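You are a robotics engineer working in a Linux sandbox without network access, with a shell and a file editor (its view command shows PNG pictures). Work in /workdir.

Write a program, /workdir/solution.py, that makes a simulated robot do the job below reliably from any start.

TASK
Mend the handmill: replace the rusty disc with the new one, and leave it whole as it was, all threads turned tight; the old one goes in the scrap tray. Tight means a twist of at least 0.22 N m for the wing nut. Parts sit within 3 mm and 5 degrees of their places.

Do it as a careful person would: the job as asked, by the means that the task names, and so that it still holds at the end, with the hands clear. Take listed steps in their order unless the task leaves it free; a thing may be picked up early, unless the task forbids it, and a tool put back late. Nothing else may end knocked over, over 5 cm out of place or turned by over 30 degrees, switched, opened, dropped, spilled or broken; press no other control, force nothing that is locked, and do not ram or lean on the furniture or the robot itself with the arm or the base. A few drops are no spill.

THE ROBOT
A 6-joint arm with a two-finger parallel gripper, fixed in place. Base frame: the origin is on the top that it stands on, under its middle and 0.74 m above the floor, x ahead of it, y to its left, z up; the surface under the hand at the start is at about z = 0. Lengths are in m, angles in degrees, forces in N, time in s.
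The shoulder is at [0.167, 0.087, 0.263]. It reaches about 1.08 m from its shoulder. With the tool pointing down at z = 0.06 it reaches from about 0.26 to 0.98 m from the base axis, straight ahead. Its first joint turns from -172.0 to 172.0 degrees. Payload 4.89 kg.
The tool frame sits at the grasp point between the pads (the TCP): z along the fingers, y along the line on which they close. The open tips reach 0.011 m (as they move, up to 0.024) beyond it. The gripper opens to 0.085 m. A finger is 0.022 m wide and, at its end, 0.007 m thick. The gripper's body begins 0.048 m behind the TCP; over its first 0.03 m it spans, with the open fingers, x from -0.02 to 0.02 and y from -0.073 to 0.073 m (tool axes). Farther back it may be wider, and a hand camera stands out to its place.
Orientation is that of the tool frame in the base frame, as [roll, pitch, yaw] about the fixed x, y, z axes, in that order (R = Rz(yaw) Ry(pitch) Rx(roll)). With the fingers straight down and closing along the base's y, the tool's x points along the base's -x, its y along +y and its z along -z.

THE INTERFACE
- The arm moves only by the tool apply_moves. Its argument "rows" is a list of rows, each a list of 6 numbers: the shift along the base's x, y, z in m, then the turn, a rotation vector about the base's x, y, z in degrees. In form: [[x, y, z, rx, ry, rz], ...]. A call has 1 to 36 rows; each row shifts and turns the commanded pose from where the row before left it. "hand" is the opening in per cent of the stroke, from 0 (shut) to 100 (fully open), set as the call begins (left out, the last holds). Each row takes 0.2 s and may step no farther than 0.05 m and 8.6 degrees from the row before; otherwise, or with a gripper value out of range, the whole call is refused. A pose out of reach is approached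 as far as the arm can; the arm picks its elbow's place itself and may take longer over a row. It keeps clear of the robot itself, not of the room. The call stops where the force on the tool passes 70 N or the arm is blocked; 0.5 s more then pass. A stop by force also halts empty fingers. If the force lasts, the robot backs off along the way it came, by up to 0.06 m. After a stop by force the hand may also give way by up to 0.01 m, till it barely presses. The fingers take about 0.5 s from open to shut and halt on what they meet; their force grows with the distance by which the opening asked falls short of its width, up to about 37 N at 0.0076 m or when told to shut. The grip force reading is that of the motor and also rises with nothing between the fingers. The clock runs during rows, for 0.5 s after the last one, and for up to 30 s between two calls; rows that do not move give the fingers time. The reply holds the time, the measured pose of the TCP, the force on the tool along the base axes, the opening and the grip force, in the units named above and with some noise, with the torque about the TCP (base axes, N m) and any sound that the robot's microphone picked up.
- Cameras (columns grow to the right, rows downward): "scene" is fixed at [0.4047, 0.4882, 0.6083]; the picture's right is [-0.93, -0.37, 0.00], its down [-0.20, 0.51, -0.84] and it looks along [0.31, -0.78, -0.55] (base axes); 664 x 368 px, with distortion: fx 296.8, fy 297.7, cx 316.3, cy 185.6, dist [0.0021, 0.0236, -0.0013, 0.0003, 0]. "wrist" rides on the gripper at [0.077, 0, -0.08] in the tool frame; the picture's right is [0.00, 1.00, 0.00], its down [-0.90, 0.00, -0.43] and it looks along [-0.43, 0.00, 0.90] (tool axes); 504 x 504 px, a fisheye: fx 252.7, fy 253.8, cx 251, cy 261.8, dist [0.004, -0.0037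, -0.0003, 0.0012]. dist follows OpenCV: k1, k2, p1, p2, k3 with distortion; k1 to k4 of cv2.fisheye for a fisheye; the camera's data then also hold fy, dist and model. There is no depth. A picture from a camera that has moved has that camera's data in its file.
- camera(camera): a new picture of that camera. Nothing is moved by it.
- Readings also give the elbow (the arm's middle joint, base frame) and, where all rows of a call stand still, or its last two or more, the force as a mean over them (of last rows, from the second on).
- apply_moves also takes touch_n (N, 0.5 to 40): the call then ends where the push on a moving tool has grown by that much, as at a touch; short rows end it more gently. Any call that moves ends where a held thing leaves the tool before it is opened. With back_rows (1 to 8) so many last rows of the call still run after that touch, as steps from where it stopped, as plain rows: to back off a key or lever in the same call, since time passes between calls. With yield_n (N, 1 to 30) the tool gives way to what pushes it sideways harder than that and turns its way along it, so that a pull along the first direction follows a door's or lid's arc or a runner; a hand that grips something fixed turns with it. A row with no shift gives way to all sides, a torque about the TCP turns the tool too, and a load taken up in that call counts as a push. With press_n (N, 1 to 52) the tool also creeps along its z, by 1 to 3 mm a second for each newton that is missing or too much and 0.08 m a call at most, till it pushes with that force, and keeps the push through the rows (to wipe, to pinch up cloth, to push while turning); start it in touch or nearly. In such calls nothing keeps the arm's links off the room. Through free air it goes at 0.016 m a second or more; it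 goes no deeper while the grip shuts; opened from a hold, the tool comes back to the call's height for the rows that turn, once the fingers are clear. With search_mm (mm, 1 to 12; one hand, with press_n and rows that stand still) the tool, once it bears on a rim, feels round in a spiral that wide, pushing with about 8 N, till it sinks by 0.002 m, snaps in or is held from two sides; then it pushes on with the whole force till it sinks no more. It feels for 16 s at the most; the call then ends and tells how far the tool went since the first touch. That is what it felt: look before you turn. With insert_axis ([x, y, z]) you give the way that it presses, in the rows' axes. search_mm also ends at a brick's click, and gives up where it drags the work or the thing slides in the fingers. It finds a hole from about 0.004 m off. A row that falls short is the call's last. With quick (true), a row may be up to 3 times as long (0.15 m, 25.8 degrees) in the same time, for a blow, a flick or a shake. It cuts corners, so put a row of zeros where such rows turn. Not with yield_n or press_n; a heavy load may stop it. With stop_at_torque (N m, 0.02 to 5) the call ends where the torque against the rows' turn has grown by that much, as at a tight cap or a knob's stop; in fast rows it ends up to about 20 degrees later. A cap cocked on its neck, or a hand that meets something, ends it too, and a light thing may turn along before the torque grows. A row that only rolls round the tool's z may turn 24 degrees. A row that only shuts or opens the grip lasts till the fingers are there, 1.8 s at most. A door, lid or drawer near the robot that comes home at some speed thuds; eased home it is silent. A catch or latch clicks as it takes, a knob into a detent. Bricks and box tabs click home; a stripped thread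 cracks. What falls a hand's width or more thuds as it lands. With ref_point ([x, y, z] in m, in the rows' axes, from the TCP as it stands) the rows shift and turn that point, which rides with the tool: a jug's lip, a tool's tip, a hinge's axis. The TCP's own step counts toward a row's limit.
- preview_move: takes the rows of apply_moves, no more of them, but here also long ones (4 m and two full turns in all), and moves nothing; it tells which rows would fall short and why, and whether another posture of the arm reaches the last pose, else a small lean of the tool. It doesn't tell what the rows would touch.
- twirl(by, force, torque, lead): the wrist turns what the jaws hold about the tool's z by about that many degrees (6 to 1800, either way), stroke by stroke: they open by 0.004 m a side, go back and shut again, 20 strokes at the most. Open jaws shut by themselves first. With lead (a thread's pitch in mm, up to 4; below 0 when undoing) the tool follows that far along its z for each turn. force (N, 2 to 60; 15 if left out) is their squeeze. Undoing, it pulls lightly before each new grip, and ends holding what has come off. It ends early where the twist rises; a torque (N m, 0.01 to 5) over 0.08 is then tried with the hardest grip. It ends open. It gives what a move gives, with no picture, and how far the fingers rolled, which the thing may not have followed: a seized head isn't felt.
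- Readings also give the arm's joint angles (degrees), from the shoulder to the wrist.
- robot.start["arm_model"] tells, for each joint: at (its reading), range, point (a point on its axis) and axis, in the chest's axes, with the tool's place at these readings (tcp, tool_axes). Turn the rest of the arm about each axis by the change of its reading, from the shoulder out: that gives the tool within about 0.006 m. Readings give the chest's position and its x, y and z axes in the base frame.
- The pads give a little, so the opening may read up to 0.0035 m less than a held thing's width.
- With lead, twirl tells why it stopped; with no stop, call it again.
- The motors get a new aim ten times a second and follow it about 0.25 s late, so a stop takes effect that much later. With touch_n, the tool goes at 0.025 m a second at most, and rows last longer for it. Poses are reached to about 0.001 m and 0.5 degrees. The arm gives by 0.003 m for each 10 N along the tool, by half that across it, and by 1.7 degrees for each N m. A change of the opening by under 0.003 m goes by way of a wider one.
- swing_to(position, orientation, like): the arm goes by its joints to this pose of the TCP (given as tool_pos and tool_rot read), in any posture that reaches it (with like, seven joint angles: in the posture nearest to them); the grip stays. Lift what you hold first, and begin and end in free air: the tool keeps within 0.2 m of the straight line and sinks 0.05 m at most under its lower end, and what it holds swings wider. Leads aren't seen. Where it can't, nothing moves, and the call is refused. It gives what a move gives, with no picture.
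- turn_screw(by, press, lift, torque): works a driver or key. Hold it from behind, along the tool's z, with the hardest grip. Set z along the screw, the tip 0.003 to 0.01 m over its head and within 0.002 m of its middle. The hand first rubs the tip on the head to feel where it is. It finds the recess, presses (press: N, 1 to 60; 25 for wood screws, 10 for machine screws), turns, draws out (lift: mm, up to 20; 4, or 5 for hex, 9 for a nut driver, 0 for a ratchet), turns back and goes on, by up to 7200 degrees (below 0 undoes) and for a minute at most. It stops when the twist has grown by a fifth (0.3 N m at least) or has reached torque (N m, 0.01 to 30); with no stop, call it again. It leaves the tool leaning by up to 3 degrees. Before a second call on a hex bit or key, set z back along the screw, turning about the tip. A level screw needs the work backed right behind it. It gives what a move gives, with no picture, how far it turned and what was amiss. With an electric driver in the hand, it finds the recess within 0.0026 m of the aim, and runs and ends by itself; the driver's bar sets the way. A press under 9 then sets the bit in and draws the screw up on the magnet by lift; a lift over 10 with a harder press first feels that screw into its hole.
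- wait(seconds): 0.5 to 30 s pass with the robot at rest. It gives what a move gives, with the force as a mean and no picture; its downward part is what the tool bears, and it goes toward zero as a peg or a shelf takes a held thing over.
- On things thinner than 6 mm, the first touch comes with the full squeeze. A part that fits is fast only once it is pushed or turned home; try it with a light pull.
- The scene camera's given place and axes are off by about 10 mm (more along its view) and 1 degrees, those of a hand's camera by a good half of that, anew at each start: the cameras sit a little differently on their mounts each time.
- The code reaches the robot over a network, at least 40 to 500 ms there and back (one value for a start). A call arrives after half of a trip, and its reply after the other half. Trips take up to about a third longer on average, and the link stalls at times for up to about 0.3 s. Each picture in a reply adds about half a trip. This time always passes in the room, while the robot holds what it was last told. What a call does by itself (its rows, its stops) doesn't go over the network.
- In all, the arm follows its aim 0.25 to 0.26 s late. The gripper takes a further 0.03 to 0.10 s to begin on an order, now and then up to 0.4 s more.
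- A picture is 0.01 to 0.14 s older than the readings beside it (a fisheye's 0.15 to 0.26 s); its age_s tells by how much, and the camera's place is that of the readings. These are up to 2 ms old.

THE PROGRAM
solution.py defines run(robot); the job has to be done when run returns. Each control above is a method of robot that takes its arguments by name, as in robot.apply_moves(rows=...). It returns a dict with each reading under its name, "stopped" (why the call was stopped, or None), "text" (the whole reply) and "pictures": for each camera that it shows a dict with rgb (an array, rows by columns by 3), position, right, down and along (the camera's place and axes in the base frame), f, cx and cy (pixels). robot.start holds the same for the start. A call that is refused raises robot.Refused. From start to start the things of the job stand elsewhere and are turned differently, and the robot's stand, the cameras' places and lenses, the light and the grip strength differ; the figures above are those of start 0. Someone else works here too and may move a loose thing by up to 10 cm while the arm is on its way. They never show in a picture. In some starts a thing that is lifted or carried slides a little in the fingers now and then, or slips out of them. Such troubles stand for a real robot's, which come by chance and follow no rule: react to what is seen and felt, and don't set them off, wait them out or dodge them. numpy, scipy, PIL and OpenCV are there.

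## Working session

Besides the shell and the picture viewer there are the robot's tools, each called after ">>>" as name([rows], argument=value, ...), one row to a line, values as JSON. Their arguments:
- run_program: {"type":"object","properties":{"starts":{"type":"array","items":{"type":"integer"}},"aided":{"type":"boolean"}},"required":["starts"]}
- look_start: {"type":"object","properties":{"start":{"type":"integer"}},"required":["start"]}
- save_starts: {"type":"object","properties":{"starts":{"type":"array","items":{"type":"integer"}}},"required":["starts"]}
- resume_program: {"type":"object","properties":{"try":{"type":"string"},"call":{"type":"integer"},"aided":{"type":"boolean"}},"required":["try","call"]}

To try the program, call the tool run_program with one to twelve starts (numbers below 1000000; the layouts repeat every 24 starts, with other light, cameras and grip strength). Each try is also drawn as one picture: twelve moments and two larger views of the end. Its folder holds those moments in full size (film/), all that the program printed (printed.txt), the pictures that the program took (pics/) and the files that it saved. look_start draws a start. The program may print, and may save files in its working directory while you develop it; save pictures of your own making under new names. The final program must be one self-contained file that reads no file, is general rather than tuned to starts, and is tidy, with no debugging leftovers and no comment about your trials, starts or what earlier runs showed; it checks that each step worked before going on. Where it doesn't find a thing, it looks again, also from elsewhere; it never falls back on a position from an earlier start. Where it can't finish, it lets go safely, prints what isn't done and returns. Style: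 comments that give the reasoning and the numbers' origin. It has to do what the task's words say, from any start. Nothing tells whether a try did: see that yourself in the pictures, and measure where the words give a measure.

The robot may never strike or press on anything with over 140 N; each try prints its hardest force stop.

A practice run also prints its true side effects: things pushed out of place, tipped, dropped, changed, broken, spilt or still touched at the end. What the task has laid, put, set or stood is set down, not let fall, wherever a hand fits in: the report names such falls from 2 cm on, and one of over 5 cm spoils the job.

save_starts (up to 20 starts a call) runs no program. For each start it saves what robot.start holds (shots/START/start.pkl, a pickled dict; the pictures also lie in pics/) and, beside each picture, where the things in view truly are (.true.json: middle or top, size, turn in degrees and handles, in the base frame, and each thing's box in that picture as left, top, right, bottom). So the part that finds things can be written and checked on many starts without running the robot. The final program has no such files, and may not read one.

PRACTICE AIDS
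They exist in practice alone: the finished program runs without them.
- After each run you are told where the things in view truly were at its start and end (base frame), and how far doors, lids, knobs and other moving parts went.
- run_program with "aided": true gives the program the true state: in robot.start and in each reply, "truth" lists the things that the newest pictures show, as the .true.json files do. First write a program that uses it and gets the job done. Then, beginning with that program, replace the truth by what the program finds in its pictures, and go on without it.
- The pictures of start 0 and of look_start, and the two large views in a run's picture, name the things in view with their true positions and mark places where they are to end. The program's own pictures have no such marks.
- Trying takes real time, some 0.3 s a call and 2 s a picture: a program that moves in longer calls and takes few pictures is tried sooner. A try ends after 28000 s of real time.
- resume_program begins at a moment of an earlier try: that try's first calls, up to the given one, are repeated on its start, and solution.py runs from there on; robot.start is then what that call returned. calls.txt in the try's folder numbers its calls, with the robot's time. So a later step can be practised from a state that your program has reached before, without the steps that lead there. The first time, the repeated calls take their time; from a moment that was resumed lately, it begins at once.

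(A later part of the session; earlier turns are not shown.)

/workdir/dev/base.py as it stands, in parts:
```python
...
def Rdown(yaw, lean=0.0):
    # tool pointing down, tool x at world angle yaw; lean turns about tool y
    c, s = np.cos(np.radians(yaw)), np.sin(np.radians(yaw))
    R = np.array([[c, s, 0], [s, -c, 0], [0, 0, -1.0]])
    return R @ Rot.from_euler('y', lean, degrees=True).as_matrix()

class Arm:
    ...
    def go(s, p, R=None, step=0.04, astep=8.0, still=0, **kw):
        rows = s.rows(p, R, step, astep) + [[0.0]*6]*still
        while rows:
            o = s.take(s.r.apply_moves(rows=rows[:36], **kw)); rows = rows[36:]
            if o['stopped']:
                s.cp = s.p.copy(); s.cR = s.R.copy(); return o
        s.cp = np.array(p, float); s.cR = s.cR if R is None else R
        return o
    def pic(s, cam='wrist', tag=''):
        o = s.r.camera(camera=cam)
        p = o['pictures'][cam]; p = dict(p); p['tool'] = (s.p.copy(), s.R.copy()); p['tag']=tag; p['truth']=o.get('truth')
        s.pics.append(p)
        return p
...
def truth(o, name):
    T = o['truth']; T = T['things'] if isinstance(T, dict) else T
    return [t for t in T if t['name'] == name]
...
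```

View /tmp/a.png

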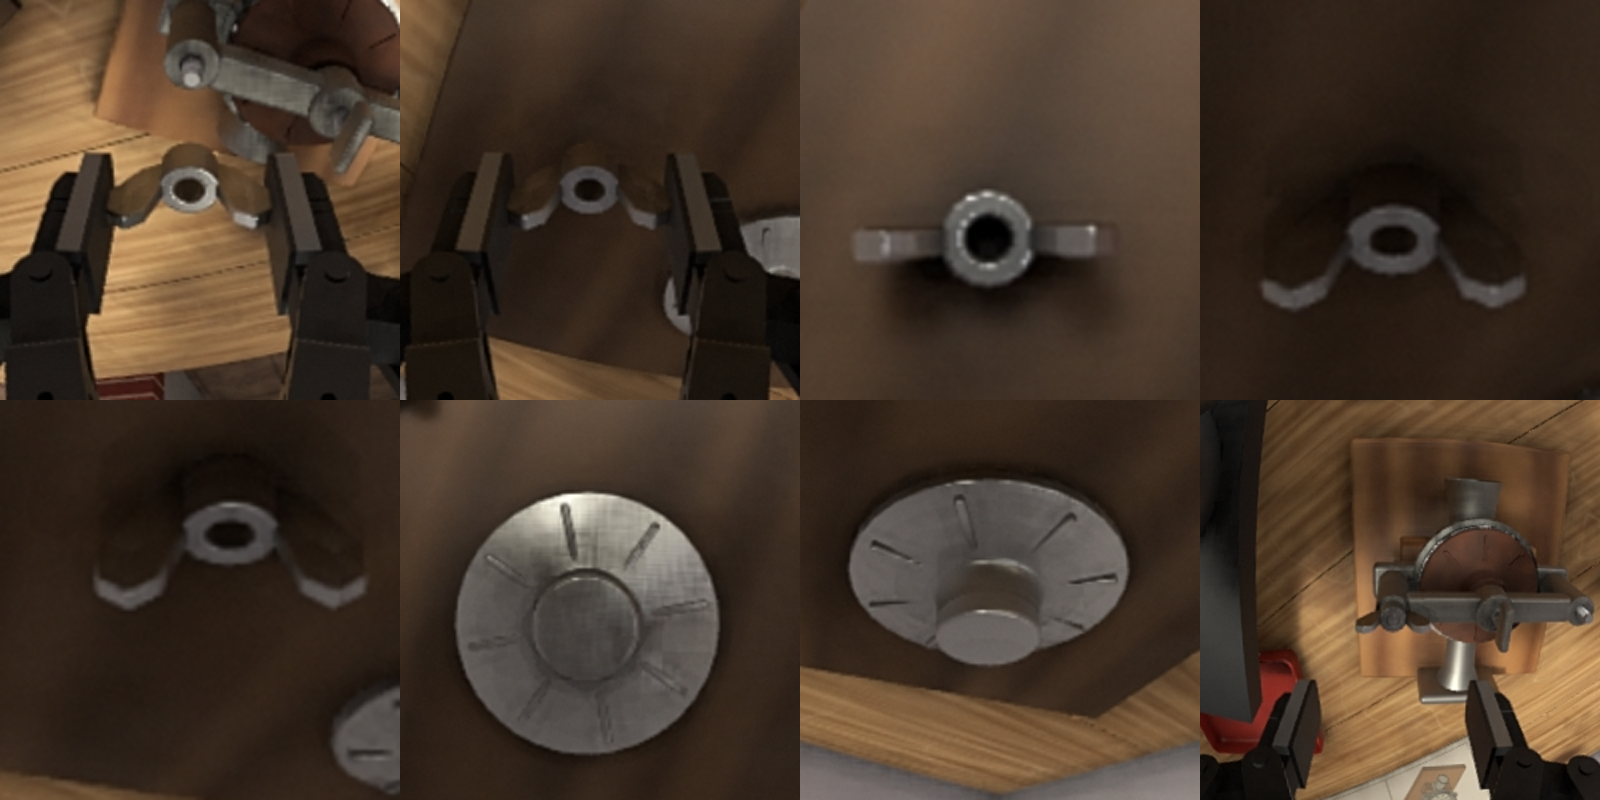

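```bash
cd /workdir; cat >> dev/base.py <<'EOF'
def view(a, target, yaw, dist, lean, **kw):
    R = Rdown(yaw, lean)
    along = R @ np.array([-0.43, 0, 0.9]); up = R @ np.array([0.9, 0, 0.43])
    d = along*0.97 + up*0.2
    p = np.array(target) - d*dist - R @ np.array([0.077, 0, -0.08])
    o = a.go(p, R, still=1, **kw)
    return a.pic()
EOF
cat dev/base.py > solution.py; cat >> solution.py <<'EOF'
def run(robot):
    a = Arm(robot)
    ns = sorted(truth(robot.start, 'wing nut'), key=lambda t: np.hypot(*t['centre'][:2]))
    c = np.array(ns[0]['centre'])
    a.go([c[0],c[1],0.3], hand=60)
    j1 = a.o['joint angles'][0]; print('j', a.o['joint angles'])
    first=True
    for z in (0.156, 0.2, 0.26):
        res=[]
        for j7 in range(-170,171,20):
            d = j7 - a.o['joint angles'][-1]
            o = robot.preview_move(rows=[[0,0,0,0,0,-d],[0,0,z-0.3,0,0,0]])
            if first: print(o); first=False
            res.append((j7, o['text'][:150]))
        last=None
        for j7,t in res:
            if t!=last: print(z, j7, t)
            last=t
EOF
```

```text
(no output)
```

>>> run_program(starts=[0], aided=true)

```text
start 0: the program ran to its end; ended at 15 s after 55 calls; force stops 0; side effects: none; picture: runs/006_start0/film.png
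truly, at the start (base frame, m): handmill body middle [0.326, -0.073, 0.07], turned -172.0 degrees; new disc middle [0.732, 0.078, 0.023], turned 100.0 degrees; mill yoke middle [0.325, -0.064, 0.117], turned -172.0 degrees; wing nut middle [0.388, -0.054, 0.14], turned -172.0 degrees; wing nut middle [0.261, -0.073, 0.14], turned -172.0 degrees; rusty disc middle [0.325, -0.064, 0.099], turned -172.0 degrees; scrap tray top [0.109, -0.283, 0.004], turned -164.0 degrees; mill leaflet middle [0.314, -0.506, 0.133], turned -136.0 degrees
truly, at the end (base frame, m): handmill body middle [0.326, -0.073, 0.07], turned -172.0 degrees; new disc middle [0.732, 0.078, 0.023], turned 100.0 degrees; mill yoke middle [0.325, -0.064, 0.117], turned -172.0 degrees; wing nut middle [0.388, -0.054, 0.14], turned -172.0 degrees; wing nut middle [0.261, -0.073, 0.14], turned -172.0 degrees; rusty disc middle [0.325, -0.064, 0.099], turned -172.0 degrees; scrap tray top [0.109, -0.283, 0.004], turned -164.0 degrees; scrap tray middle [0.109, -0.283, 0.014], turned -164.0 degrees

0.156 -150 would fall short: row 2 (row 2: the arm would meet the robot's body; short by 0.005 m and 0.0 degrees; no clear posture reaches the last pose from her
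0.156 -130 would fall short: row 2 (row 2: the arm would meet the robot's body; short by 0.006 m and 0.0 degrees; no clear posture reaches the last pose from her
0.156 -30 would fall short: row 2 (row 2: the arm would meet the robot's body; short by 0.015 m and 0.0 degrees; no clear posture reaches the last pose from her
0.156 -10 would fall short: row 2 (row 2: the arm would meet the robot's body; short by 0.061 m and 0.0 degrees; no clear posture reaches the last pose from her
0.156 10 would fall short: row 2 (row 2: the arm would meet the robot's body; short by 0.059 m and 0.0 degrees; no clear posture reaches the last pose from her
0.156 30 would fall short: row 2 (row 2: the arm would meet the robot's body; short by 0.021 m and 0.0 degrees; no clear posture reaches the last pose from her
0.156 50 would fall short: row 2 (row 2: the arm would meet the robot's body; short by 0.004 m and 0.0 degrees; no clear posture reaches the last pose from her
0.156 70 would fall short: row 2 (row 2: the arm would meet the robot's body; short by 0.005 m and 0.0 degrees; no clear posture reaches the last pose from her
0.156 90 would fall short: row 2 (row 2: the arm would meet the robot's body; short by 0.004 m and 0.0 degrees; no clear posture reaches the last pose from her
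0.156 110 would fall short: row 2 (row 2: the arm would meet the robot's body; short by 0.006 m and 0.0 degrees; no clear posture reaches the last pose from her
0.156 130 would fall short: row 2 (row 2: the arm would meet the robot's body; short by 0.004 m and 0.0 degrees; no clear posture reaches the last pose from her
0.156 150 would fall short: row 2 (row 2: the arm would meet the robot's body; short by 0.006 m and 0.0 degrees; no clear posture reaches the last pose from her
0.156 170 would fall short: row 2 (row 2: the arm would meet the robot's body; short by 0.004 m and 0.0 degrees; no clear posture reaches the last pose from her
0.2 -170 every row is in reach
0.2 -10 would fall short: row 2 (row 2: the arm would meet the robot's body; short by 0.017 m and 0.0 degrees; no clear posture reaches the last pose from her
0.2 10 would fall short: row 2 (row 2: the arm would meet the robot's body; short by 0.014 m and 0.0 degrees; no clear posture reaches the last pose from her
0.2 30 every row is in reach
0.26 -170 every row is in reach
```

```bash
cd /workdir; cat runs/006_start0/printed.txt | cut -c1-400 | head -12
```

```text
j [-59.1, -49.9, 0.0, 139.2, 89.4, 89.9, -59.1]
{'stopped': None, 'text': "would fall short: row 2 (row 2: the arm would meet the robot's body; short by 0.004 m and 0.0 degrees; no clear posture reaches the last pose from here; it does with the tool turned by [-14.0, -5.0, 0.0] degrees about the base axes)", 'would fall short': "row 2 (row 2: the arm would meet the robot's body; short by 0.004 m and 0.0 degrees; no clear posture reaches the las
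0.156 -170 would fall short: row 2 (row 2: the arm would meet the robot's body; short by 0.004 m and 0.0 degrees; no clear posture reaches the last pose from her
0.156 -150 would fall short: row 2 (row 2: the arm would meet the robot's body; short by 0.005 m and 0.0 degrees; no clear posture reaches the last pose from her
0.156 -130 would fall short: row 2 (row 2: the arm would meet the robot's body; short by 0.006 m and 0.0 degrees; no clear posture reaches the last pose from her
0.156 -30 would fall short: row 2 (row 2: the arm would meet the robot's body; short by 0.015 m and 0.0 degrees; no clear posture reaches the last pose from her
0.156 -10 would fall short: row 2 (row 2: the arm would meet the robot's body; short by 0.061 m and 0.0 degrees; no clear posture reaches the last pose from her
0.156 10 would fall short: row 2 (row 2: the arm would meet the robot's body; short by 0.059 m and 0.0 degrees; no clear posture reaches the last pose from her
0.156 30 would fall short: row 2 (row 2: the arm would meet the robot's body; short by 0.021 m and 0.0 degrees; no clear posture reaches the last pose from her
0.156 50 would fall short: row 2 (row 2: the arm would meet the robot's body; short by 0.004 m and 0.0 degrees; no clear posture reaches the last pose from her
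0.156 70 would fall short: row 2 (row 2: the arm would meet the robot's body; short by 0.005 m and 0.0 degrees; no clear posture reaches the last pose from her
0.156 90 would fall short: row 2 (row 2: the arm would meet the robot's body; short by 0.004 m and 0.0 degrees; no clear posture reaches the last pose from her
```

```bash
cd /workdir; python3 -c "
import pickle,json,os
import numpy as np
from scipy.spatial.transform import Rotation as Rot
np.set_printoptions(precision=3,suppress=True,linewidth=200)
for i in range(24):
    if not os.path.exists(f'shots/{i}/start.pkl'): continue
    s=pickle.load(open(f'shots/{i}/start.pkl','rb'))
    w=s['pictures']['wrist']; R=Rot.from_euler('xyz',s['tool_rot'],degrees=True).as_matrix()
    T={}
    for c in ('scene','wrist'):
        for t in json.load(open(f'shots/{i}/pics/000_{c}.true.json'))['things']: T[t['name']]=t
    y=T['mill yoke']; a=np.radians(y['yaw']); M=np.array([[np.cos(a),np.sin(a)],[-np.sin(a),np.cos(a)]])
    def rel(n):
        if n not in T: return None
        t=T[n]; return np.r_[M@(np.array(t.get('centre',t.get('top')))[:2]-y['centre'][:2]),(t['yaw']-y['yaw']+180)%360-180].round(2)
    print(i,s['arm_model']['point'][0],s['chest position'][2],R.T@(w['position']-s['tool_pos']),R.T@w['along'],w['f'],w['rgb'].shape[:2],'disc',rel('new disc'),'tray',rel('scrap tray'),'brd',rel('mill parts board'),'lf',rel('mill leaflet'))
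"
```

```text
0 [0.06, 0.0, 0.0] 0.2628 [ 0.077  0.    -0.079] [-0.43   0.001  0.903] 252.7 (504, 504) disc [ -0.42  -0.08 -88.  ] tray [0.24 0.19 8.  ] brd None lf [ 0.07  0.44 36.  ]
1 [0.06, 0.0, 0.0] 0.2629 [ 0.077  0.    -0.079] [-0.432  0.002  0.902] 252.7 (504, 504) disc [-0.27 -0.08 85.  ] tray [ 0.26  0.13 13.  ] brd None lf None
2 [0.06, 0.0, 0.0] 0.2632 [ 0.077 -0.    -0.079] [-0.432  0.001  0.902] 252.7 (504, 504) disc [ -0.18  -0.   -36.  ] tray [  0.26   0.03 -27.  ] brd None lf None
3 [0.06, 0.0, 0.0] 0.2629 [ 0.077  0.    -0.079] [-0.43  -0.002  0.903] 252.7 (504, 504) disc [ -0.27   0.13 -78.  ] tray [ 0.28 -0.04 31.  ] brd None lf None
4 [0.06, 0.0, 0.0] 0.263 [ 0.077  0.    -0.079] [-0.43   0.     0.903] 252.7 (504, 504) disc [ -0.27   0.18 161.  ] tray [ 0.27 -0.04 26.  ] brd None lf None
5 [0.06, 0.0, 0.0] 0.263 [ 0.077  0.    -0.079] [-0.429 -0.001  0.903] 252.7 (504, 504) disc [ -0.25  -0.1  137.  ] tray [ 0.19  0.22 21.  ] brd None lf None
6 [0.06, 0.0, 0.0] 0.263 [ 0.077  0.001 -0.079] [-0.432  0.001  0.902] 252.7 (504, 504) disc [  -0.26   -0.1  -154.  ] tray [ 0.27  0.19 28.  ] brd [-0.22 -0.25 30.  ] lf None
7 [0.06, 0.0, 0.0] 0.263 [ 0.077 -0.    -0.079] [-0.43  -0.     0.903] 252.7 (504, 504) disc [ -0.2    0.16 141.  ] tray [  0.31  -0.02 -26.  ] brd [-0.36  0.2  14.  ] lf None
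8 [0.06, 0.0, 0.0] 0.2629 [ 0.077 -0.    -0.079] [-0.43   0.001  0.903] 252.7 (504, 504) disc [ -0.41  -0.14 118.  ] tray [ 0.19  0.24 48.  ] brd None lf None
9 [0.06, 0.0, 0.0] 0.2631 [ 0.077  0.    -0.08 ] [-0.431  0.002  0.902] 252.7 (504, 504) disc [-0.22  0.31 25.  ] tray [  0.23  -0.14 -34.  ] brd None lf None
10 [0.06, 0.0, 0.0] 0.263 [ 0.077 -0.    -0.079] [-0.429 -0.001  0.903] 252.7 (504, 504) disc [  -0.27    0.14 -178.  ] tray [ 0.23 -0.09 -7.  ] brd None lf None
11 [0.06, 0.0, 0.0] 0.263 [ 0.077 -0.    -0.079] [-0.429  0.     0.903] 252.7 (504, 504) disc [ -0.21   0.34 -79.  ] tray [  0.25  -0.09 -10.  ] brd [ -0.22   0.29 -36.  ] lf None
12 [0.06, 0.0, 0.0] 0.2628 [ 0.077 -0.    -0.079] [-0.43  -0.001  0.903] 252.7 (504, 504) disc [ -0.29   0.04 -65.  ] tray [ 0.23  0.18 39.  ] brd None lf None
13 [0.06, 0.0, 0.0] 0.263 [ 0.077  0.    -0.079] [-0.431  0.001  0.902] 252.7 (504, 504) disc [ -0.2    0.16 -84.  ] tray [ 0.25  0.   21.  ] brd None lf None
14 [0.06, 0.0, 0.0] 0.2629 [ 0.077  0.    -0.08 ] [-0.431  0.002  0.902] 252.7 (504, 504) disc [ -0.25   0.27 139.  ] tray [ 0.24 -0.14 -3.  ] brd None lf None
15 [0.06, 0.0, 0.0] 0.2629 [ 0.077  0.    -0.079] [-0.429  0.     0.903] 252.7 (504, 504) disc [  -0.21    0.11 -180.  ] tray [  0.23   0.04 -20.  ] brd None lf [0.13 0.27 3.  ]
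17 [0.06, 0.0, 0.0] 0.2629 [ 0.077  0.    -0.08 ] [-0.43   0.     0.903] 252.7 (504, 504) disc [-0.3   0.05 40.  ] tray [  0.26   0.02 -12.  ] brd [-0.32 -0.08 20.  ] lf None
18 [0.06, 0.0, 0.0] 0.263 [ 0.077  0.    -0.079] [-0.429 -0.     0.903] 252.7 (504, 504) disc [  -0.24    0.03 -144.  ] tray [ 0.28 -0.02 35.  ] brd None lf None
19 [0.06, 0.0, 0.0] 0.2631 [ 0.077 -0.    -0.079] [-0.431 -0.001  0.902] 252.7 (504, 504) disc [ -0.3    0.09 -67.  ] tray [0.22 0.15 9.  ] brd None lf None
20 [0.06, 0.0, 0.0] 0.2629 [ 0.077  0.    -0.079] [-0.431 -0.001  0.903] 252.7 (504, 504) disc [  -0.22    0.03 -173.  ] tray [ 0.24  0.11 15.  ] brd [-0.29  0.05  0.  ] lf None
21 [0.06, 0.0, 0.0] 0.2632 [ 0.077 -0.    -0.08 ] [-0.43  -0.     0.903] 252.7 (504, 504) disc [ -0.33   0.03 179.  ] tray [ 0.22  0.22 28.  ] brd [-0.31 -0.12 46.  ] lf None
22 [0.06, 0.0, 0.0] 0.2628 [ 0.077 -0.    -0.079] [-0.433  0.     0.901] 252.7 (504, 504) disc [-0.32 -0.14 58.  ] tray [0.24 0.05 6.  ] brd None lf [ 0.17  0.33 13.  ]
23 [0.06, 0.0, 0.0] 0.2629 [ 0.077 -0.    -0.079] [-0.432 -0.001  0.902] 252.7 (504, 504) disc [-0.29  0.2  77.  ] tray [  0.24  -0.05 -21.  ] brd None lf None
```

```bash
cd /workdir; cat > dev/base.py <<'EOF'
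import numpy as np, cv2, pickle
from scipy.spatial.transform import Rotation as Rot
STILL = [0.0]*6
def wrap(a, period=360.0): return (a + period/2) % period - period/2
def Rdown(yaw, lean=0.0):
    c, s = np.cos(np.radians(yaw)), np.sin(np.radians(yaw))
    R = np.array([[c, s, 0], [s, -c, 0], [0, 0, -1.0]])
    return R @ Rot.from_euler('y', lean, degrees=True).as_matrix()
def yaw_of(R): return np.degrees(np.arctan2(R[1,1], R[0,1])) + 90
class Arm:
    def __init__(s, robot):
        s.r = robot; s.take(robot.start); s.pics=[]
        s.axis = np.array([0.06, 0.0])
    def take(s, o):
        if 'tool_pos' in o:
            s.o = o; s.p = np.array(o['tool_pos']); s.R = Rot.from_euler('xyz', o['tool_rot'], degrees=True).as_matrix()
            s.yaw = yaw_of(s.R); s.roll = o['joint angles'][-1]
        return o
    def j1(s, p):
        d = np.array(p[:2]) - s.axis
        return np.degrees(np.arctan2(d[1], d[0]) - np.arcsin(min(1, 0.1333/np.hypot(*d))))
    def roll_at(s, p, yaw): return wrap(s.j1(p) + 180 - yaw)
    def yaw_at(s, p, roll): return s.j1(p) + 180 - roll
    def do(s, rows, **kw):
        rows = [[float(v) for v in r] for r in rows]
        while rows:
            o = s.take(s.r.apply_moves(rows=rows[:36], **kw)); rows = rows[36:]
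            if o['stopped']: break
        return o
    def path(s, p, yaw, lean=0.0, step=0.04):
        p = np.array(p, float)
        turn = s.j1(p) - s.j1(s.p) - (s.roll_at(p, yaw) - s.roll)
        turn += wrap(yaw - s.yaw - turn)
        tilt = Rot.from_matrix(Rdown(s.yaw).T @ s.R).as_rotvec(degrees=True)
        d0, d1 = s.p[:2]-s.axis, p[:2]-s.axis
        a0, a1 = np.arctan2(d0[1], d0[0]), np.arctan2(d1[1], d1[0]); r0, r1 = np.hypot(*d0), np.hypot(*d1)
        dist = np.linalg.norm([r1-r0, (a1-a0)*max(r0, r1), p[2]-s.p[2]])
        n = int(max(1, np.ceil(dist/step), np.ceil(np.hypot(turn, np.linalg.norm(tilt-[0,lean,0]))/8.0)))
        rows = []; q, Q = s.p, s.R
        for t in np.arange(1, n+1)/n:
            a, r = a0+(a1-a0)*t, r0+(r1-r0)*t
            q1 = np.r_[s.axis + r*np.array([np.cos(a), np.sin(a)]), s.p[2]+(p[2]-s.p[2])*t]
            Q1 = Rdown(s.yaw+turn*t) @ Rot.from_rotvec(tilt*(1-t)+np.array([0,lean,0])*t, degrees=True).as_matrix()
            rows.append(np.r_[q1-q, Rot.from_matrix(Q1 @ Q.T).as_rotvec(degrees=True)]); q, Q = q1, Q1
        return rows
    def go(s, p, yaw=None, lean=0.0, step=0.04, still=0, **kw):
        return s.do(s.path(p, s.yaw if yaw is None else yaw, lean, step) + [STILL]*still, **kw)
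    def shift(s, d, step=0.02, still=0, **kw):
        n = int(max(1, np.ceil(np.linalg.norm(d)/step)))
        return s.do([np.r_[np.array(d)/n, 0,0,0]]*n + [STILL]*still, **kw)
    def pic(s, cam='wrist', tag=''):
        o = s.r.camera(camera=cam)
        p = o['pictures'][cam]; p = dict(p); p['tool'] = (s.p.copy(), s.R.copy()); p['tag']=tag; p['truth']=o.get('truth'); p['gap']=s.o['finger_gap']
        s.pics.append(p)
        return p
    def save(s):
        pickle.dump(s.pics, open('pics.pkl', 'wb'))
def show(tag, o):
    L = [l for l in o['text'].split('\n') if not l.startswith(('elbow','chest','joints allow','joint angles','tool_rot','force:' if 'mean force' in o else 'xx'))]
    t='; '.join(L)
    for x,y in (('tool_',''),('wrist_',''),('finger_',''),('gripper_force','gf'),('mean force','mF'),('time: ','t'),(': [','['),(', ',','),('the force on the tool changed by as much as was asked; the commanded pose now lies on the row\'s line,as far along as the tool got','touch')): t=t.replace(x,y)
    print(tag, '|', t, '| j7', o['joint angles'][-1])
def truth(o, name):
    T = o['truth']; T = T['things'] if isinstance(T, dict) else T
    return [t for t in T if t['name'] == name]
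def tr(a, *names, tag=''):
    p = a.pic(tag=tag)
    print('   T', *[(n[:6], t['centre'], t['yaw'], t['tilt']) for n in names for t in truth(p, n)])
    return p
def view(a, target, yaw, dist, lean=0, tag='', **kw):
    R = Rdown(yaw, lean)
    along = R @ np.array([-0.43, 0, 0.9]); up = R @ np.array([0.9, 0, 0.43])
    d = along*0.97 + up*0.2
    p = np.array(target) - d*dist - R @ np.array([0.077, 0, -0.08])
    o = a.go(p, yaw, lean, still=1, **kw)
    return a.pic(tag=tag)
def pct(w): return float(np.clip(w/0.085*100, 0, 100))
def rolls(deg):
    n = int(np.ceil(abs(deg)/23.5))
    return [[0,0,0,0,0,-deg/n]]*n
EOF
cat dev/base.py > solution.py; cat >> solution.py <<'EOF'
def undo(a, n, spot):
    c = np.array(n['centre']); near = np.hypot(*(c[:2]-a.axis)) < 0.24
    th = a.roll_at(c, n['yaw']+90)   # roll that lines up with the nut
    lo, hi = (-172, -40) if near else (-172, 172)
    def plan(th):
        best=None
        for k in (-2,-1,0,1,2):
            t = th+180*k
            for m in range(-24,25):
                g = t+m
                if not lo<=g<=hi: continue
                for turn in range(20,181):
                    if g-turn<lo: break
                    t2 = t-turn
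                    miss = min(max(0, lo+20-(t2+180*j), t2+180*j-hi) for j in range(-2,3))
                    if miss>24: continue
                    sc = turn-0.3*abs(m)-0.3*miss
                    if best is None or sc>best[0]: best=(sc,g,turn,t2,m)
        return best[1:]
    g, turn, th2, m = plan(th)
    a.go([c[0],c[1],0.26], a.yaw_at(c,g), hand=pct(0.055))
    a.go([c[0],c[1],0.2], a.yaw_at(c,g))
    show('down', a.go([c[0],c[1],0.163], a.yaw_at(c,g), step=0.015, still=2))
    total=0
    for i in range(40):
        g, turn, th2, m = plan(th)
        if abs(g-a.roll)>1: a.do(rolls(g-a.roll))
        if i<3: show('close', a.do([STILL]*3, hand=pct(0.036)))
        o = a.do([STILL, [0,0,0.0014,0,0,0]] + rolls(-turn) + [STILL]*2, hand=pct(0.036))
        total+=turn; th=th2
        show(f'{i} m{m} {total}', o)
        if i<4 and near: tr(a,'wing nut')
        F=np.array(o['mean force'])
        if F[2]>-0.8:
            o = a.shift([0,0,0.0015], still=3); show('pull', o)
            if o['mean force'][2]>-1.5: break
            a.shift([0,0,-0.0015])
        g2 = plan(th)[0]
        a.do([STILL, STILL, [F[0]*0.0001,F[1]*0.0001,-0.0014+0.00125*turn/360,0,0,0]] + rolls(g2-a.roll), hand=pct(0.054))
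    a.shift([0,0,0.08])
    tr(a,'wing nut', tag='held')
    a.go([spot[0],spot[1],0.24], 180)
    a.go([spot[0],spot[1],0.06])
    show('set', a.shift([0,0,-0.035], step=0.004, touch_n=3))
    a.do([STILL]*2, hand=pct(0.06)); a.shift([0,0,0.06]); tr(a,'wing nut',tag='nutdown'); a.shift([0,0,0.15])

def run(robot):
    a = Arm(robot)
    y = truth(robot.start, 'mill yoke')[0]; c = np.array(y['centre']); yaw=y['yaw']
    ux = np.array([np.cos(np.radians(yaw)), np.sin(np.radians(yaw)), 0]); uy=np.array([-ux[1],ux[0],0])
    d = np.array(truth(robot.start, 'new disc')[0]['centre'])
    ns = sorted(truth(robot.start, 'wing nut'), key=lambda t: np.hypot(*t['centre'][:2]))
    for r in (-150,-90,-30,30,90,150):
        yw=a.yaw_at(c,r); e=np.array([np.cos(np.radians(yw)),np.sin(np.radians(yw))])
        a.go(np.r_[c[:2]-0.03*e,0.27], yw, still=1); a.pic(tag='cal')
    B=np.array([0.64,0.02,0])
    undo(a, ns[0], B)
    undo(a, ns[1], B+[0,0.07,0])
    a.save()
EOF
```

```text
(no output)
```

>>> run_program(starts=[0], aided=true)

```text
start 0: the program crashed; ended at 19 s after 12 calls; force stops 0; side effects: none; picture: runs/007_start0/film.png
truly, at the start (base frame, m): handmill body middle [0.326, -0.073, 0.07], turned -172.0 degrees; new disc middle [0.732, 0.078, 0.023], turned 100.0 degrees; mill yoke middle [0.325, -0.064, 0.117], turned -172.0 degrees; wing nut middle [0.388, -0.054, 0.14], turned -172.0 degrees; wing nut middle [0.261, -0.073, 0.14], turned -172.0 degrees; rusty disc middle [0.325, -0.064, 0.099], turned -172.0 degrees; scrap tray top [0.109, -0.283, 0.004], turned -164.0 degrees; mill leaflet middle [0.314, -0.506, 0.133], turned -136.0 degrees
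truly, at the end (base frame, m): handmill body middle [0.326, -0.073, 0.07], turned -172.0 degrees; new disc middle [0.732, 0.078, 0.023], turned 100.0 degrees; mill yoke middle [0.325, -0.064, 0.117], turned -172.0 degrees; wing nut middle [0.388, -0.054, 0.14], turned -172.0 degrees; wing nut middle [0.261, -0.073, 0.14], turned -172.0 degrees; rusty disc middle [0.325, -0.064, 0.099], turned -172.0 degrees; scrap tray top [0.109, -0.283, 0.004], turned -164.0 degrees; scrap tray middle [0.109, -0.283, 0.014], turned -164.0 degrees
Traceback (most recent call last):
  File "solution.py", line 137, in run
    undo(a, ns[0], B)
    ~~~~^^^^^^^^^^^^^
  File "solution.py", line 100, in undo
    g, turn, th2, m = plan(th)
                      ~~~~^^^^
  File "solution.py", line 99, in plan
    return best[1:]
           ~~~~^^^^
TypeError: 'NoneType' object is not subscriptable
```

```bash
cd /workdir; head -32 runs/007_start0/printed.txt | cut -c1-220
```

```text
Traceback (most recent call last):
  File "solution.py", line 137, in run
    undo(a, ns[0], B)
    ~~~~^^^^^^^^^^^^^
  File "solution.py", line 100, in undo
    g, turn, th2, m = plan(th)
                      ~~~~^^^^
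  File "solution.py", line 99, in plan
    return best[1:]
           ~~~~^^^^
TypeError: 'NoneType' object is not subscriptable
```

```bash
cd /workdir; python3 - <<'EOF'
s=open('solution.py').read()
i=s.index('    def plan(th):'); j=s.index('    g, turn, th2, m = plan(th)')
s=s[:i]+'''    def plan(th):
        W=hi-lo; m=max(0,(180-W)/2)
        u=(hi-th+m+0.01)%180-m
        f=max(u-m,0); turn=min(180,W-f)
        return hi-f, turn, th-turn, round(u-f)
'''+s[j:]
s=s.replace("(-172, -40) if near","(-173, -40) if near")
s=s.replace("    total=0\n","""    total=0
    print(a.r.preview_move(rows=[[0,0,0,0,0,-4]]*36)['text'][:300])
""")
open('solution.py','w').write(s)
EOF
```

```text
(no output)
```

>>> run_program(starts=[0], aided=true)

```text
start 0: the program ran to its end; ended at 184 s after 90 calls; force stops 0; side effects: none; picture: runs/008_start0/film.png
truly, at the start (base frame, m): handmill body middle [0.326, -0.073, 0.07], turned -172.0 degrees; new disc middle [0.732, 0.078, 0.023], turned 100.0 degrees; mill yoke middle [0.325, -0.064, 0.117], turned -172.0 degrees; wing nut middle [0.388, -0.054, 0.14], turned -172.0 degrees; wing nut middle [0.261, -0.073, 0.14], turned -172.0 degrees; rusty disc middle [0.325, -0.064, 0.099], turned -172.0 degrees; scrap tray top [0.109, -0.283, 0.004], turned -164.0 degrees; mill leaflet middle [0.314, -0.506, 0.133], turned -136.0 degrees
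truly, at the end (base frame, m): handmill body middle [0.326, -0.073, 0.07], turned -172.0 degrees; new disc middle [0.732, 0.078, 0.023], turned 100.0 degrees; mill yoke middle [0.325, -0.063, 0.117], turned -172.0 degrees; wing nut middle [0.639, 0.089, 0.022], turned -89.0 degrees; wing nut middle [0.262, -0.073, 0.141], turned 66.0 degrees; rusty disc middle [0.325, -0.063, 0.099], turned -172.0 degrees; mill parts board middle [0.669, 0.076, 0.005], turned -113.0 degrees
2]; gap: 0.0422; gf: 21.9 | j7 -130.6
close | t88.8; pos[0.388,-0.0541,0.1642]; mF[0.06,0.15,2.34]; torque[0.03,0.01,-0.01]; gap: 0.0421; gf: 21.5 | j7 49.2
2 m0 540 | t91.9; pos[0.3881,-0.0542,0.1649]; mF[-0.9,0.47,0.15]; torque[0.04,0.04,0.05]; gap: 0.0421; gf: 21.9 | j7 -131.1
pull | t93.5; pos[0.3881,-0.0542,0.1649]; mF[1.02,-0.62,-6.32]; torque[0.0,0.0,0.04]; gap: 0.0421; gf: 21.9 | j7 -131.1
3 m0 720 | t100.9; pos[0.388,-0.0542,0.1649]; mF[-0.22,-0.07,-3.52]; torque[-0.01,-0.04,0.03]; gap: 0.0421; gf: 22.0 | j7 -131.0
4 m0 900 | t107.3; pos[0.388,-0.054,0.1653]; mF[-0.92,0.64,-0.44]; torque[0.01,-0.03,-0.01]; gap: 0.0419; gf: 21.3 | j7 -131.3
pull | t108.8; pos[0.388,-0.054,0.1654]; mF[0.64,-0.53,-6.56]; torque[0.0,-0.02,0.02]; gap: 0.0419; gf: 21.1 | j7 -131.3
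5 m0 1080 | t116.3; pos[0.388,-0.0543,0.1659]; mF[0.02,0.09,-3.47]; torque[-0.02,-0.01,0.02]; gap: 0.042; gf: 21.5 | j7 -130.7
6 m0 1260 | t122.8; pos[0.388,-0.0541,0.1663]; mF[-0.41,0.14,-3.09]; torque[-0.01,0.0,0.06]; gap: 0.042; gf: 21.4 | j7 -131.0
7 m0 1440 | t129.2; pos[0.3883,-0.0541,0.1673]; mF[-0.78,-0.19,-0.04]; torque[-0.01,0.02,0.04]; gap: 0.0418; gf: 21.4 | j7 -131.2
pull | t130.8; pos[0.3883,-0.0541,0.1674]; mF[0.67,-1.0,-5.86]; torque[-0.04,-0.04,0.03]; gap: 0.0418; gf: 21.6 | j7 -131.2
8 m0 1620 | t138.2; pos[0.388,-0.054,0.168]; mF[0.1,-0.5,-2.91]; torque[-0.02,-0.02,0.04]; gap: 0.042; gf: 21.4 | j7 -130.9
9 m0 1800 | t144.7; pos[0.3879,-0.0539,0.1685]; mF[4.05,0.0,-3.26]; torque[-0.01,-0.06,-0.04]; gap: 0.0421; gf: 21.3 | j7 -131.5
10 m0 1980 | t152.5; pos[0.3882,-0.0539,0.1696]; mF[-0.34,-0.03,0.15]; torque[-0.02,-0.02,-0.03]; gap: 0.0422; gf: 22.1 | j7 -132.2
pull | t154.1; pos[0.3882,-0.0539,0.1696]; mF[0.38,-0.43,-3.64]; torque[0.0,0.0,0.01]; gap: 0.0422; gf: 21.4 | j7 -132.2
11 m0 2160 | t161.5; pos[0.3884,-0.0539,0.1694]; mF[0.08,-0.14,-3.12]; torque[-0.01,-0.04,0.04]; gap: 0.0424; gf: 21.2 | j7 -130.6
12 m0 2340 | t168.1; pos[0.3886,-0.0542,0.1704]; mF[-0.03,-0.3,-0.13]; torque[-0.03,0.03,0.02]; gap: 0.042; gf: 21.7 | j7 -130.8
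pull | t169.6; pos[0.3884,-0.0542,0.1717]; mF[0.05,0.18,-0.01]; torque[0.0,-0.02,-0.03]; gap: 0.042; gf: 21.6 | j7 -130.8
   T ('wing n', [0.388, -0.055, 0.23], 9.0, 0) ('wing n', [0.262, -0.073, 0.141], 66.0, 0)
set | t178.5; pos[0.6396,0.0889,0.0436]; force[-0.1,0.2,0.4]; torque[0.01,-0.02,0.03]; gap: 0.042; gf: 21.4; stopped in row 6: touch | j7 -4.8
   T ('wing n', [0.639, 0.089, 0.022], -89.0, 0) ('wing n', [0.262, -0.073, 0.141], 66.0, 0)
```

```bash
cd /workdir; head -28 runs/008_start0/printed.txt | cut -c1-320
```

```text
down | t29.0; pos[0.2608,-0.0739,0.1627]; mF[0.12,-0.12,-0.19]; torque[0.0,-0.03,0.02]; gap: 0.0551; gf: 0.0 | j7 -133.2
would fall short: row 27, 28, 29, 30, 31, 32, 33, 34, 35, 36 (row 27: the arm would meet the robot's body; short by 0.0 m and 4.0 degrees; no clear posture reaches the last pose from here; it does with the tool turned by [-5.0, 14.0, 0.0] degrees about the base axes)
close | t30.8; pos[0.2611,-0.0741,0.1629]; mF[-0.55,0.04,2.16]; torque[0.01,0.0,-0.03]; gap: 0.0405; gf: 14.6 | j7 -133.4
0 m24 39.968854260515116 | t32.7; pos[0.2614,-0.073,0.1632]; mF[0.83,2.06,0.68]; torque[0.05,0.0,-0.05]; gap: 0.0392; gf: 11.6 | j7 -172.8
   T ('wing n', [0.388, -0.054, 0.14], -172.0, 0) ('wing n', [0.261, -0.073, 0.14], -128.0, 0)
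pull | t34.7; pos[0.2615,-0.0727,0.1642]; mF[0.51,0.54,-3.8]; torque[0.01,-0.01,-0.02]; gap: 0.0379; gf: 7.9 | j7 -172.7
close | t39.8; pos[0.2615,-0.0728,0.1625]; mF[0.17,0.84,0.55]; torque[0.0,-0.02,-0.02]; gap: 0.0415; gf: 21.6 | j7 -40.2
1 m-24 172.96885426051512 | t42.5; pos[0.2613,-0.0726,0.163]; mF[-1.27,3.21,-1.58]; torque[0.05,0.05,-0.07]; gap: 0.0415; gf: 21.6 | j7 -173.6
   T ('wing n', [0.388, -0.054, 0.14], -172.0, 0) ('wing n', [0.261, -0.073, 0.141], 10.0, 0)
close | t46.7; pos[0.2609,-0.0734,0.1629]; mF[-1.8,-0.19,0.09]; torque[0.01,0.01,0.02]; gap: 0.0386; gf: 0.0; stopped in row 2: the held thing left the tool; the commanded pose is now the measured one | j7 -126.1
2 m24 219.96885426051512 | t48.6; pos[0.2609,-0.0732,0.1645]; mF[1.37,-0.97,-0.13]; torque[-0.01,0.0,-0.02]; gap: 0.0358; gf: 0.4 | j7 -173.1
   T ('wing n', [0.388, -0.054, 0.14], -172.0, 0) ('wing n', [0.261, -0.073, 0.141], 63.0, 0)
pull | t50.6; pos[0.2608,-0.0729,0.1653]; mF[0.09,0.01,-0.55]; torque[0.0,-0.01,0.02]; gap: 0.0358; gf: 0.0 | j7 -173.0
   T ('wing n', [0.388, -0.054, 0.14], -172.0, 0) ('wing n', [0.261, -0.073, 0.141], 66.0, 0)
set | t60.5; pos[0.6395,0.0204,0.0331]; force[0.2,0.4,0.2]; torque[-0.04,0.01,0.03]; gap: 0.0358; gf: 0.1; stopped in row 9: touch | j7 -11.5
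   T ('wing n', [0.388, -0.054, 0.14], -172.0, 0) ('wing n', [0.261, -0.073, 0.141], 66.0, 0)
down | t71.5; pos[0.3883,-0.0548,0.1619]; mF[0.37,-0.1,0.27]; torque[0.03,0.02,-0.02]; gap: 0.0549; gf: 0.1 | j7 48.9
would fall short: row 33, 34, 35, 36 (row 33: joint 6 at its end (1 is at the shoulder); short by 0.001 m and 4.0 degrees; another posture of the arm reaches the last pose)
close | t73.3; pos[0.3882,-0.0548,0.1621]; mF[-0.07,-0.12,0.43]; torque[-0.02,-0.09,-0.04]; gap: 0.042; gf: 21.5 | j7 48.9
0 m0 180 | t76.4; pos[0.388,-0.0537,0.1625]; mF[-1.34,3.02,-1.33]; torque[0.0,-0.06,-0.01]; gap: 0.042; gf: 21.8 | j7 -131.6
close | t81.1; pos[0.388,-0.0536,0.1626]; mF[0.31,0.15,0.59]; torque[0.01,0.0,-0.03]; gap: 0.0422; gf: 21.0 | j7 49.5
1 m0 360 | t84.2; pos[0.3883,-0.0545,0.1633]; mF[0.26,-0.29,-3.17]; torque[0.01,0.02,0.02]; gap: 0.0422; gf: 21.9 | j7 -130.6
close | t88.8; pos[0.388,-0.0541,0.1642]; mF[0.06,0.15,2.34]; torque[0.03,0.01,-0.01]; gap: 0.0421; gf: 21.5 | j7 49.2
2 m0 540 | t91.9; pos[0.3881,-0.0542,0.1649]; mF[-0.9,0.47,0.15]; torque[0.04,0.04,0.05]; gap: 0.0421; gf: 21.9 | j7 -131.1
pull | t93.5; pos[0.3881,-0.0542,0.1649]; mF[1.02,-0.62,-6.32]; torque[0.0,0.0,0.04]; gap: 0.0421; gf: 21.9 | j7 -131.1
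3 m0 720 | t100.9; pos[0.388,-0.0542,0.1649]; mF[-0.22,-0.07,-3.52]; torque[-0.01,-0.04,0.03]; gap: 0.0421; gf: 22.0 | j7 -131.0
4 m0 900 | t107.3; pos[0.388,-0.054,0.1653]; mF[-0.92,0.64,-0.44]; torque[0.01,-0.03,-0.01]; gap: 0.0419; gf: 21.3 | j7 -131.3
pull | t108.8; pos[0.388,-0.054,0.1654]; mF[0.64,-0.53,-6.56]; torque[0.0,-0.02,0.02]; gap: 0.0419; gf: 21.1 | j7 -131.3
```

```bash
cd /workdir; cp runs/008_start0/pics.pkl dev/p008.pkl; cat dev/base.py > solution.py; cat >> solution.py <<'EOF'
def plan(th, lo, hi, sign):
    # th: roll that grips the tips; returns grip roll, turn, tips?
    W=hi-lo; P=180 if W>=185 else 90
    st = hi if sign<0 else lo
    u=(sign*(th-st)+3)%P-3
    g=st+sign*u
    return g, sign*min(P,W-u), abs(wrap(g-th,180))<45
def undo(a, n, spot):
    c = np.array(n['centre']); near = np.hypot(*(c[:2]-a.axis)) < 0.24
    th = a.roll_at(c, n['yaw']+90)
    lo, hi = (-172, -36) if near else (-172, 170)
    g, turn, tips = plan(th, lo, hi, -1)
    a.go([c[0],c[1],0.26], a.yaw_at(c,g), hand=pct(0.055))
    a.go([c[0],c[1],0.2], a.yaw_at(c,g))
    show('down', a.go([c[0],c[1],0.1625], a.yaw_at(c,g), step=0.015, still=2))
    total=0
    for i in range(40):
        h = pct(0.036) if tips else 0
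        if i<3 and near: show('close', a.do([STILL]*4, hand=h))
        o = a.do([STILL]*(1 if tips else 3) + rolls(turn) + [[0,0,0.0022,0,0,0]] + [STILL]*2, hand=h)
        total+=turn; th+=turn
        if i<5 and near or abs(total)>1950: show(f'{i} {tips} {total:.0f}', o)
        if i<4 and near: tr(a,'wing nut')
        F=np.array(o.get('mean force',o['force']))
        if F[2]>-0.8:
            o = a.shift([0,0,0.0015], still=3); show('pull', o)
            if o['mean force'][2]>-1.5: break
            a.shift([0,0,-0.0015])
        was=tips; dz=0.00125*abs(turn)/360
        g, turn, tips = plan(th, lo, hi, -1)
        a.do([STILL]*(1 if was else 3)+[[F[0]*0.0001,F[1]*0.0001,-0.0022+dz,0,0,0]] + rolls(g-a.roll), hand=pct(0.054))
    a.shift([0,0,0.08])
    tr(a,'wing nut', tag='held')
    a.go([spot[0],spot[1],0.24], 180)
    a.go([spot[0],spot[1],0.06])
    show('set', a.shift([0,0,-0.035], step=0.004, touch_n=3))
    a.do([STILL]*2, hand=pct(0.06)); a.shift([0,0,0.06]); tr(a,'wing nut',tag='nutdown'); a.shift([0,0,0.15])

def orbit(a, c, z, tag, rs=(-150,-90,-30,30,90,150), back=0.03):
    for r in rs:
        yw=a.yaw_at(c,r); e=np.array([np.cos(np.radians(yw)),np.sin(np.radians(yw))])
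        a.go(np.r_[c[:2]-back*e,z], yw, still=1, hand=100); a.pic(tag=tag)
def run(robot):
    a = Arm(robot)
    y = truth(robot.start, 'mill yoke')[0]; c = np.array([0.3247,-0.0636,0]); yaw=-171.7
    ns = sorted(truth(robot.start, 'wing nut'), key=lambda t: np.hypot(*t['centre'][:2]))
    undo(a, ns[0], [0.64,0.02])
    undo(a, ns[1], [0.68,0.17])
    orbit(a, c, 0.22, 'nonuts', (-120,120))
    a.go([c[0],c[1],0.22], yaw+90, hand=pct(0.03))
    show('yoke', a.go([c[0],c[1],0.164], step=0.015, still=2))
    show('grip', a.do([STILL]*4, hand=0))
    show('lift', a.shift([0,0,0.02], step=0.005, still=3))
    show('lift', a.shift([0,0,0.07], step=0.01, still=3))
    tr(a,'mill yoke', tag='yokeheld')
    a.go([0.59,0.10,0.25], -113-90); a.go([0.59,0.10,0.115])
    show('set', a.shift([0,0,-0.035], step=0.004, touch_n=3))
    a.do([STILL]*2, hand=pct(0.04)); a.shift([0,0,0.07]); tr(a,'mill yoke',tag='yokedown')
    orbit(a, np.array([0.59,0.10,0]), 0.17, 'yoke', (-60,30,120))
    a.shift([0,0,0.08])
    orbit(a, c, 0.22, 'noyoke', (-120,120))
    a.go([c[0],c[1],0.22], yaw, hand=pct(0.055))
    print(a.r.preview_move(rows=[[0,0,-0.1,0,0,0]])['text'][:300])
    a.save()
EOF
```

```text
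(no output)
```

>>> run_program(starts=[0], aided=true)

```text
start 0: the program ran to its end; ended at 357 s after 150 calls; force stops 0; side effects: none; picture: runs/009_start0/film.png
truly, at the start (base frame, m): handmill body middle [0.326, -0.073, 0.07], turned -172.0 degrees; new disc middle [0.732, 0.078, 0.023], turned 100.0 degrees; mill yoke middle [0.325, -0.064, 0.117], turned -172.0 degrees; wing nut middle [0.388, -0.054, 0.14], turned -172.0 degrees; wing nut middle [0.261, -0.073, 0.14], turned -172.0 degrees; rusty disc middle [0.325, -0.064, 0.099], turned -172.0 degrees; scrap tray top [0.109, -0.283, 0.004], turned -164.0 degrees; mill leaflet middle [0.314, -0.506, 0.133], turned -136.0 degrees
truly, at the end (base frame, m): handmill body middle [0.326, -0.073, 0.07], turned -172.0 degrees; new disc middle [0.732, 0.078, 0.023], turned 100.0 degrees; mill yoke middle [0.59, 0.098, 0.049], turned 67.0 degrees; wing nut middle [0.68, 0.169, 0.022], turned -89.0 degrees; wing nut middle [0.638, 0.019, 0.022], turned -180.0 degrees; rusty disc middle [0.325, -0.063, 0.099], turned -172.0 degrees; scrap tray middle [0.109, -0.283, 0.014], turned -164.0 degrees; mill parts board middle [0.669, 0.076, 0.005], turned -113.0 degrees
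0.01,0.0,0.0]; gap: 0.0046; gf: 34.2 | j7 -155.9
23 True -2160 | t160.8; pos[0.2606,-0.0719,0.1697]; mF[-2.69,-2.49,-5.06]; torque[-0.07,0.02,-0.04]; gap: 0.0422; gf: 21.7 | j7 -157.0
24 False -2250 | t166.5; pos[0.2609,-0.0713,0.1714]; mF[-0.6,0.38,0.55]; torque[0.01,0.02,0.0]; gap: 0.0049; gf: 34.7 | j7 -156.2
pull | t168.0; pos[0.2606,-0.0714,0.1729]; mF[-1.55,2.66,-0.26]; torque[0.09,0.01,-0.01]; gap: 0.0049; gf: 34.5 | j7 -156.3
   T ('wing n', [0.387, -0.054, 0.14], -172.0, 0) ('wing n', [0.261, -0.074, 0.229], -82.0, 0)
set | t176.8; pos[0.6392,0.0195,0.0458]; force[0.4,0.8,0.7]; torque[-0.02,0.03,-0.01]; gap: 0.0049; gf: 34.7; stopped in row 6: touch | j7 -11.6
   T ('wing n', [0.387, -0.054, 0.14], -172.0, 0) ('wing n', [0.638, 0.019, 0.022], -180.0, 0)
down | t188.3; pos[0.3888,-0.0544,0.1622]; mF[-0.07,-0.11,-0.23]; torque[-0.02,0.03,0.01]; gap: 0.0557; gf: 0.2 | j7 48.9
10 True -1980 | t258.1; pos[0.3875,-0.0536,0.169]; mF[0.72,-0.68,-5.93]; torque[-0.05,-0.05,0.03]; gap: 0.0418; gf: 21.0 | j7 -131.1
11 True -2160 | t264.8; pos[0.3873,-0.0537,0.1696]; mF[0.62,-0.49,-6.27]; torque[0.0,-0.02,0.01]; gap: 0.0422; gf: 21.6 | j7 -130.9
12 True -2340 | t271.4; pos[0.3879,-0.0535,0.1718]; mF[0.07,0.07,-0.2]; torque[-0.04,-0.01,-0.01]; gap: 0.0417; gf: 21.9 | j7 -131.2
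pull | t272.9; pos[0.3879,-0.0534,0.1736]; mF[-0.17,-0.04,-0.09]; torque[0.03,0.0,-0.04]; gap: 0.0417; gf: 21.5 | j7 -131.2
   T ('wing n', [0.388, -0.054, 0.232], 9.0, 0) ('wing n', [0.638, 0.019, 0.022], -180.0, 0)
set | t282.0; pos[0.6805,0.1694,0.0442]; force[-0.2,0.6,0.8]; torque[0.01,0.01,0.0]; gap: 0.0417; gf: 21.3; stopped in row 6: touch | j7 3.5
   T ('wing n', [0.68, 0.169, 0.022], -89.0, 0) ('wing n', [0.638, 0.019, 0.022], -180.0, 0)
yoke | t307.7; pos[0.3252,-0.0633,0.1648]; mF[0.13,-0.15,-0.18]; torque[-0.01,0.01,0.0]; gap: 0.0304; gf: 0.1 | j7 -141.3
grip | t309.6; pos[0.3252,-0.0633,0.1649]; mF[-0.18,0.18,0.55]; torque[-0.06,0.04,0.01]; gap: 0.0077; gf: 36.8 | j7 -141.3
lift | t311.8; pos[0.3245,-0.063,0.1843]; mF[-0.22,0.19,-2.61]; torque[0.01,-0.01,0.0]; gap: 0.0077; gf: 37.3 | j7 -141.4
lift | t314.7; pos[0.3251,-0.0628,0.2543]; mF[-0.2,0.03,-2.75]; torque[-0.01,-0.05,-0.01]; gap: 0.0077; gf: 36.6 | j7 -141.3
   T ('mill y', [0.325, -0.062, 0.207], -172.0, 0)
set | t322.6; pos[0.5898,0.0984,0.0969]; force[0.4,-0.6,-2.5]; torque[0.01,-0.01,0.0]; gap: 0.0077; gf: 36.9; stopped in row 7: touch | j7 19.0
   T ('mill y', [0.59, 0.098, 0.049], 67.0, 0)
every row is in reach
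```

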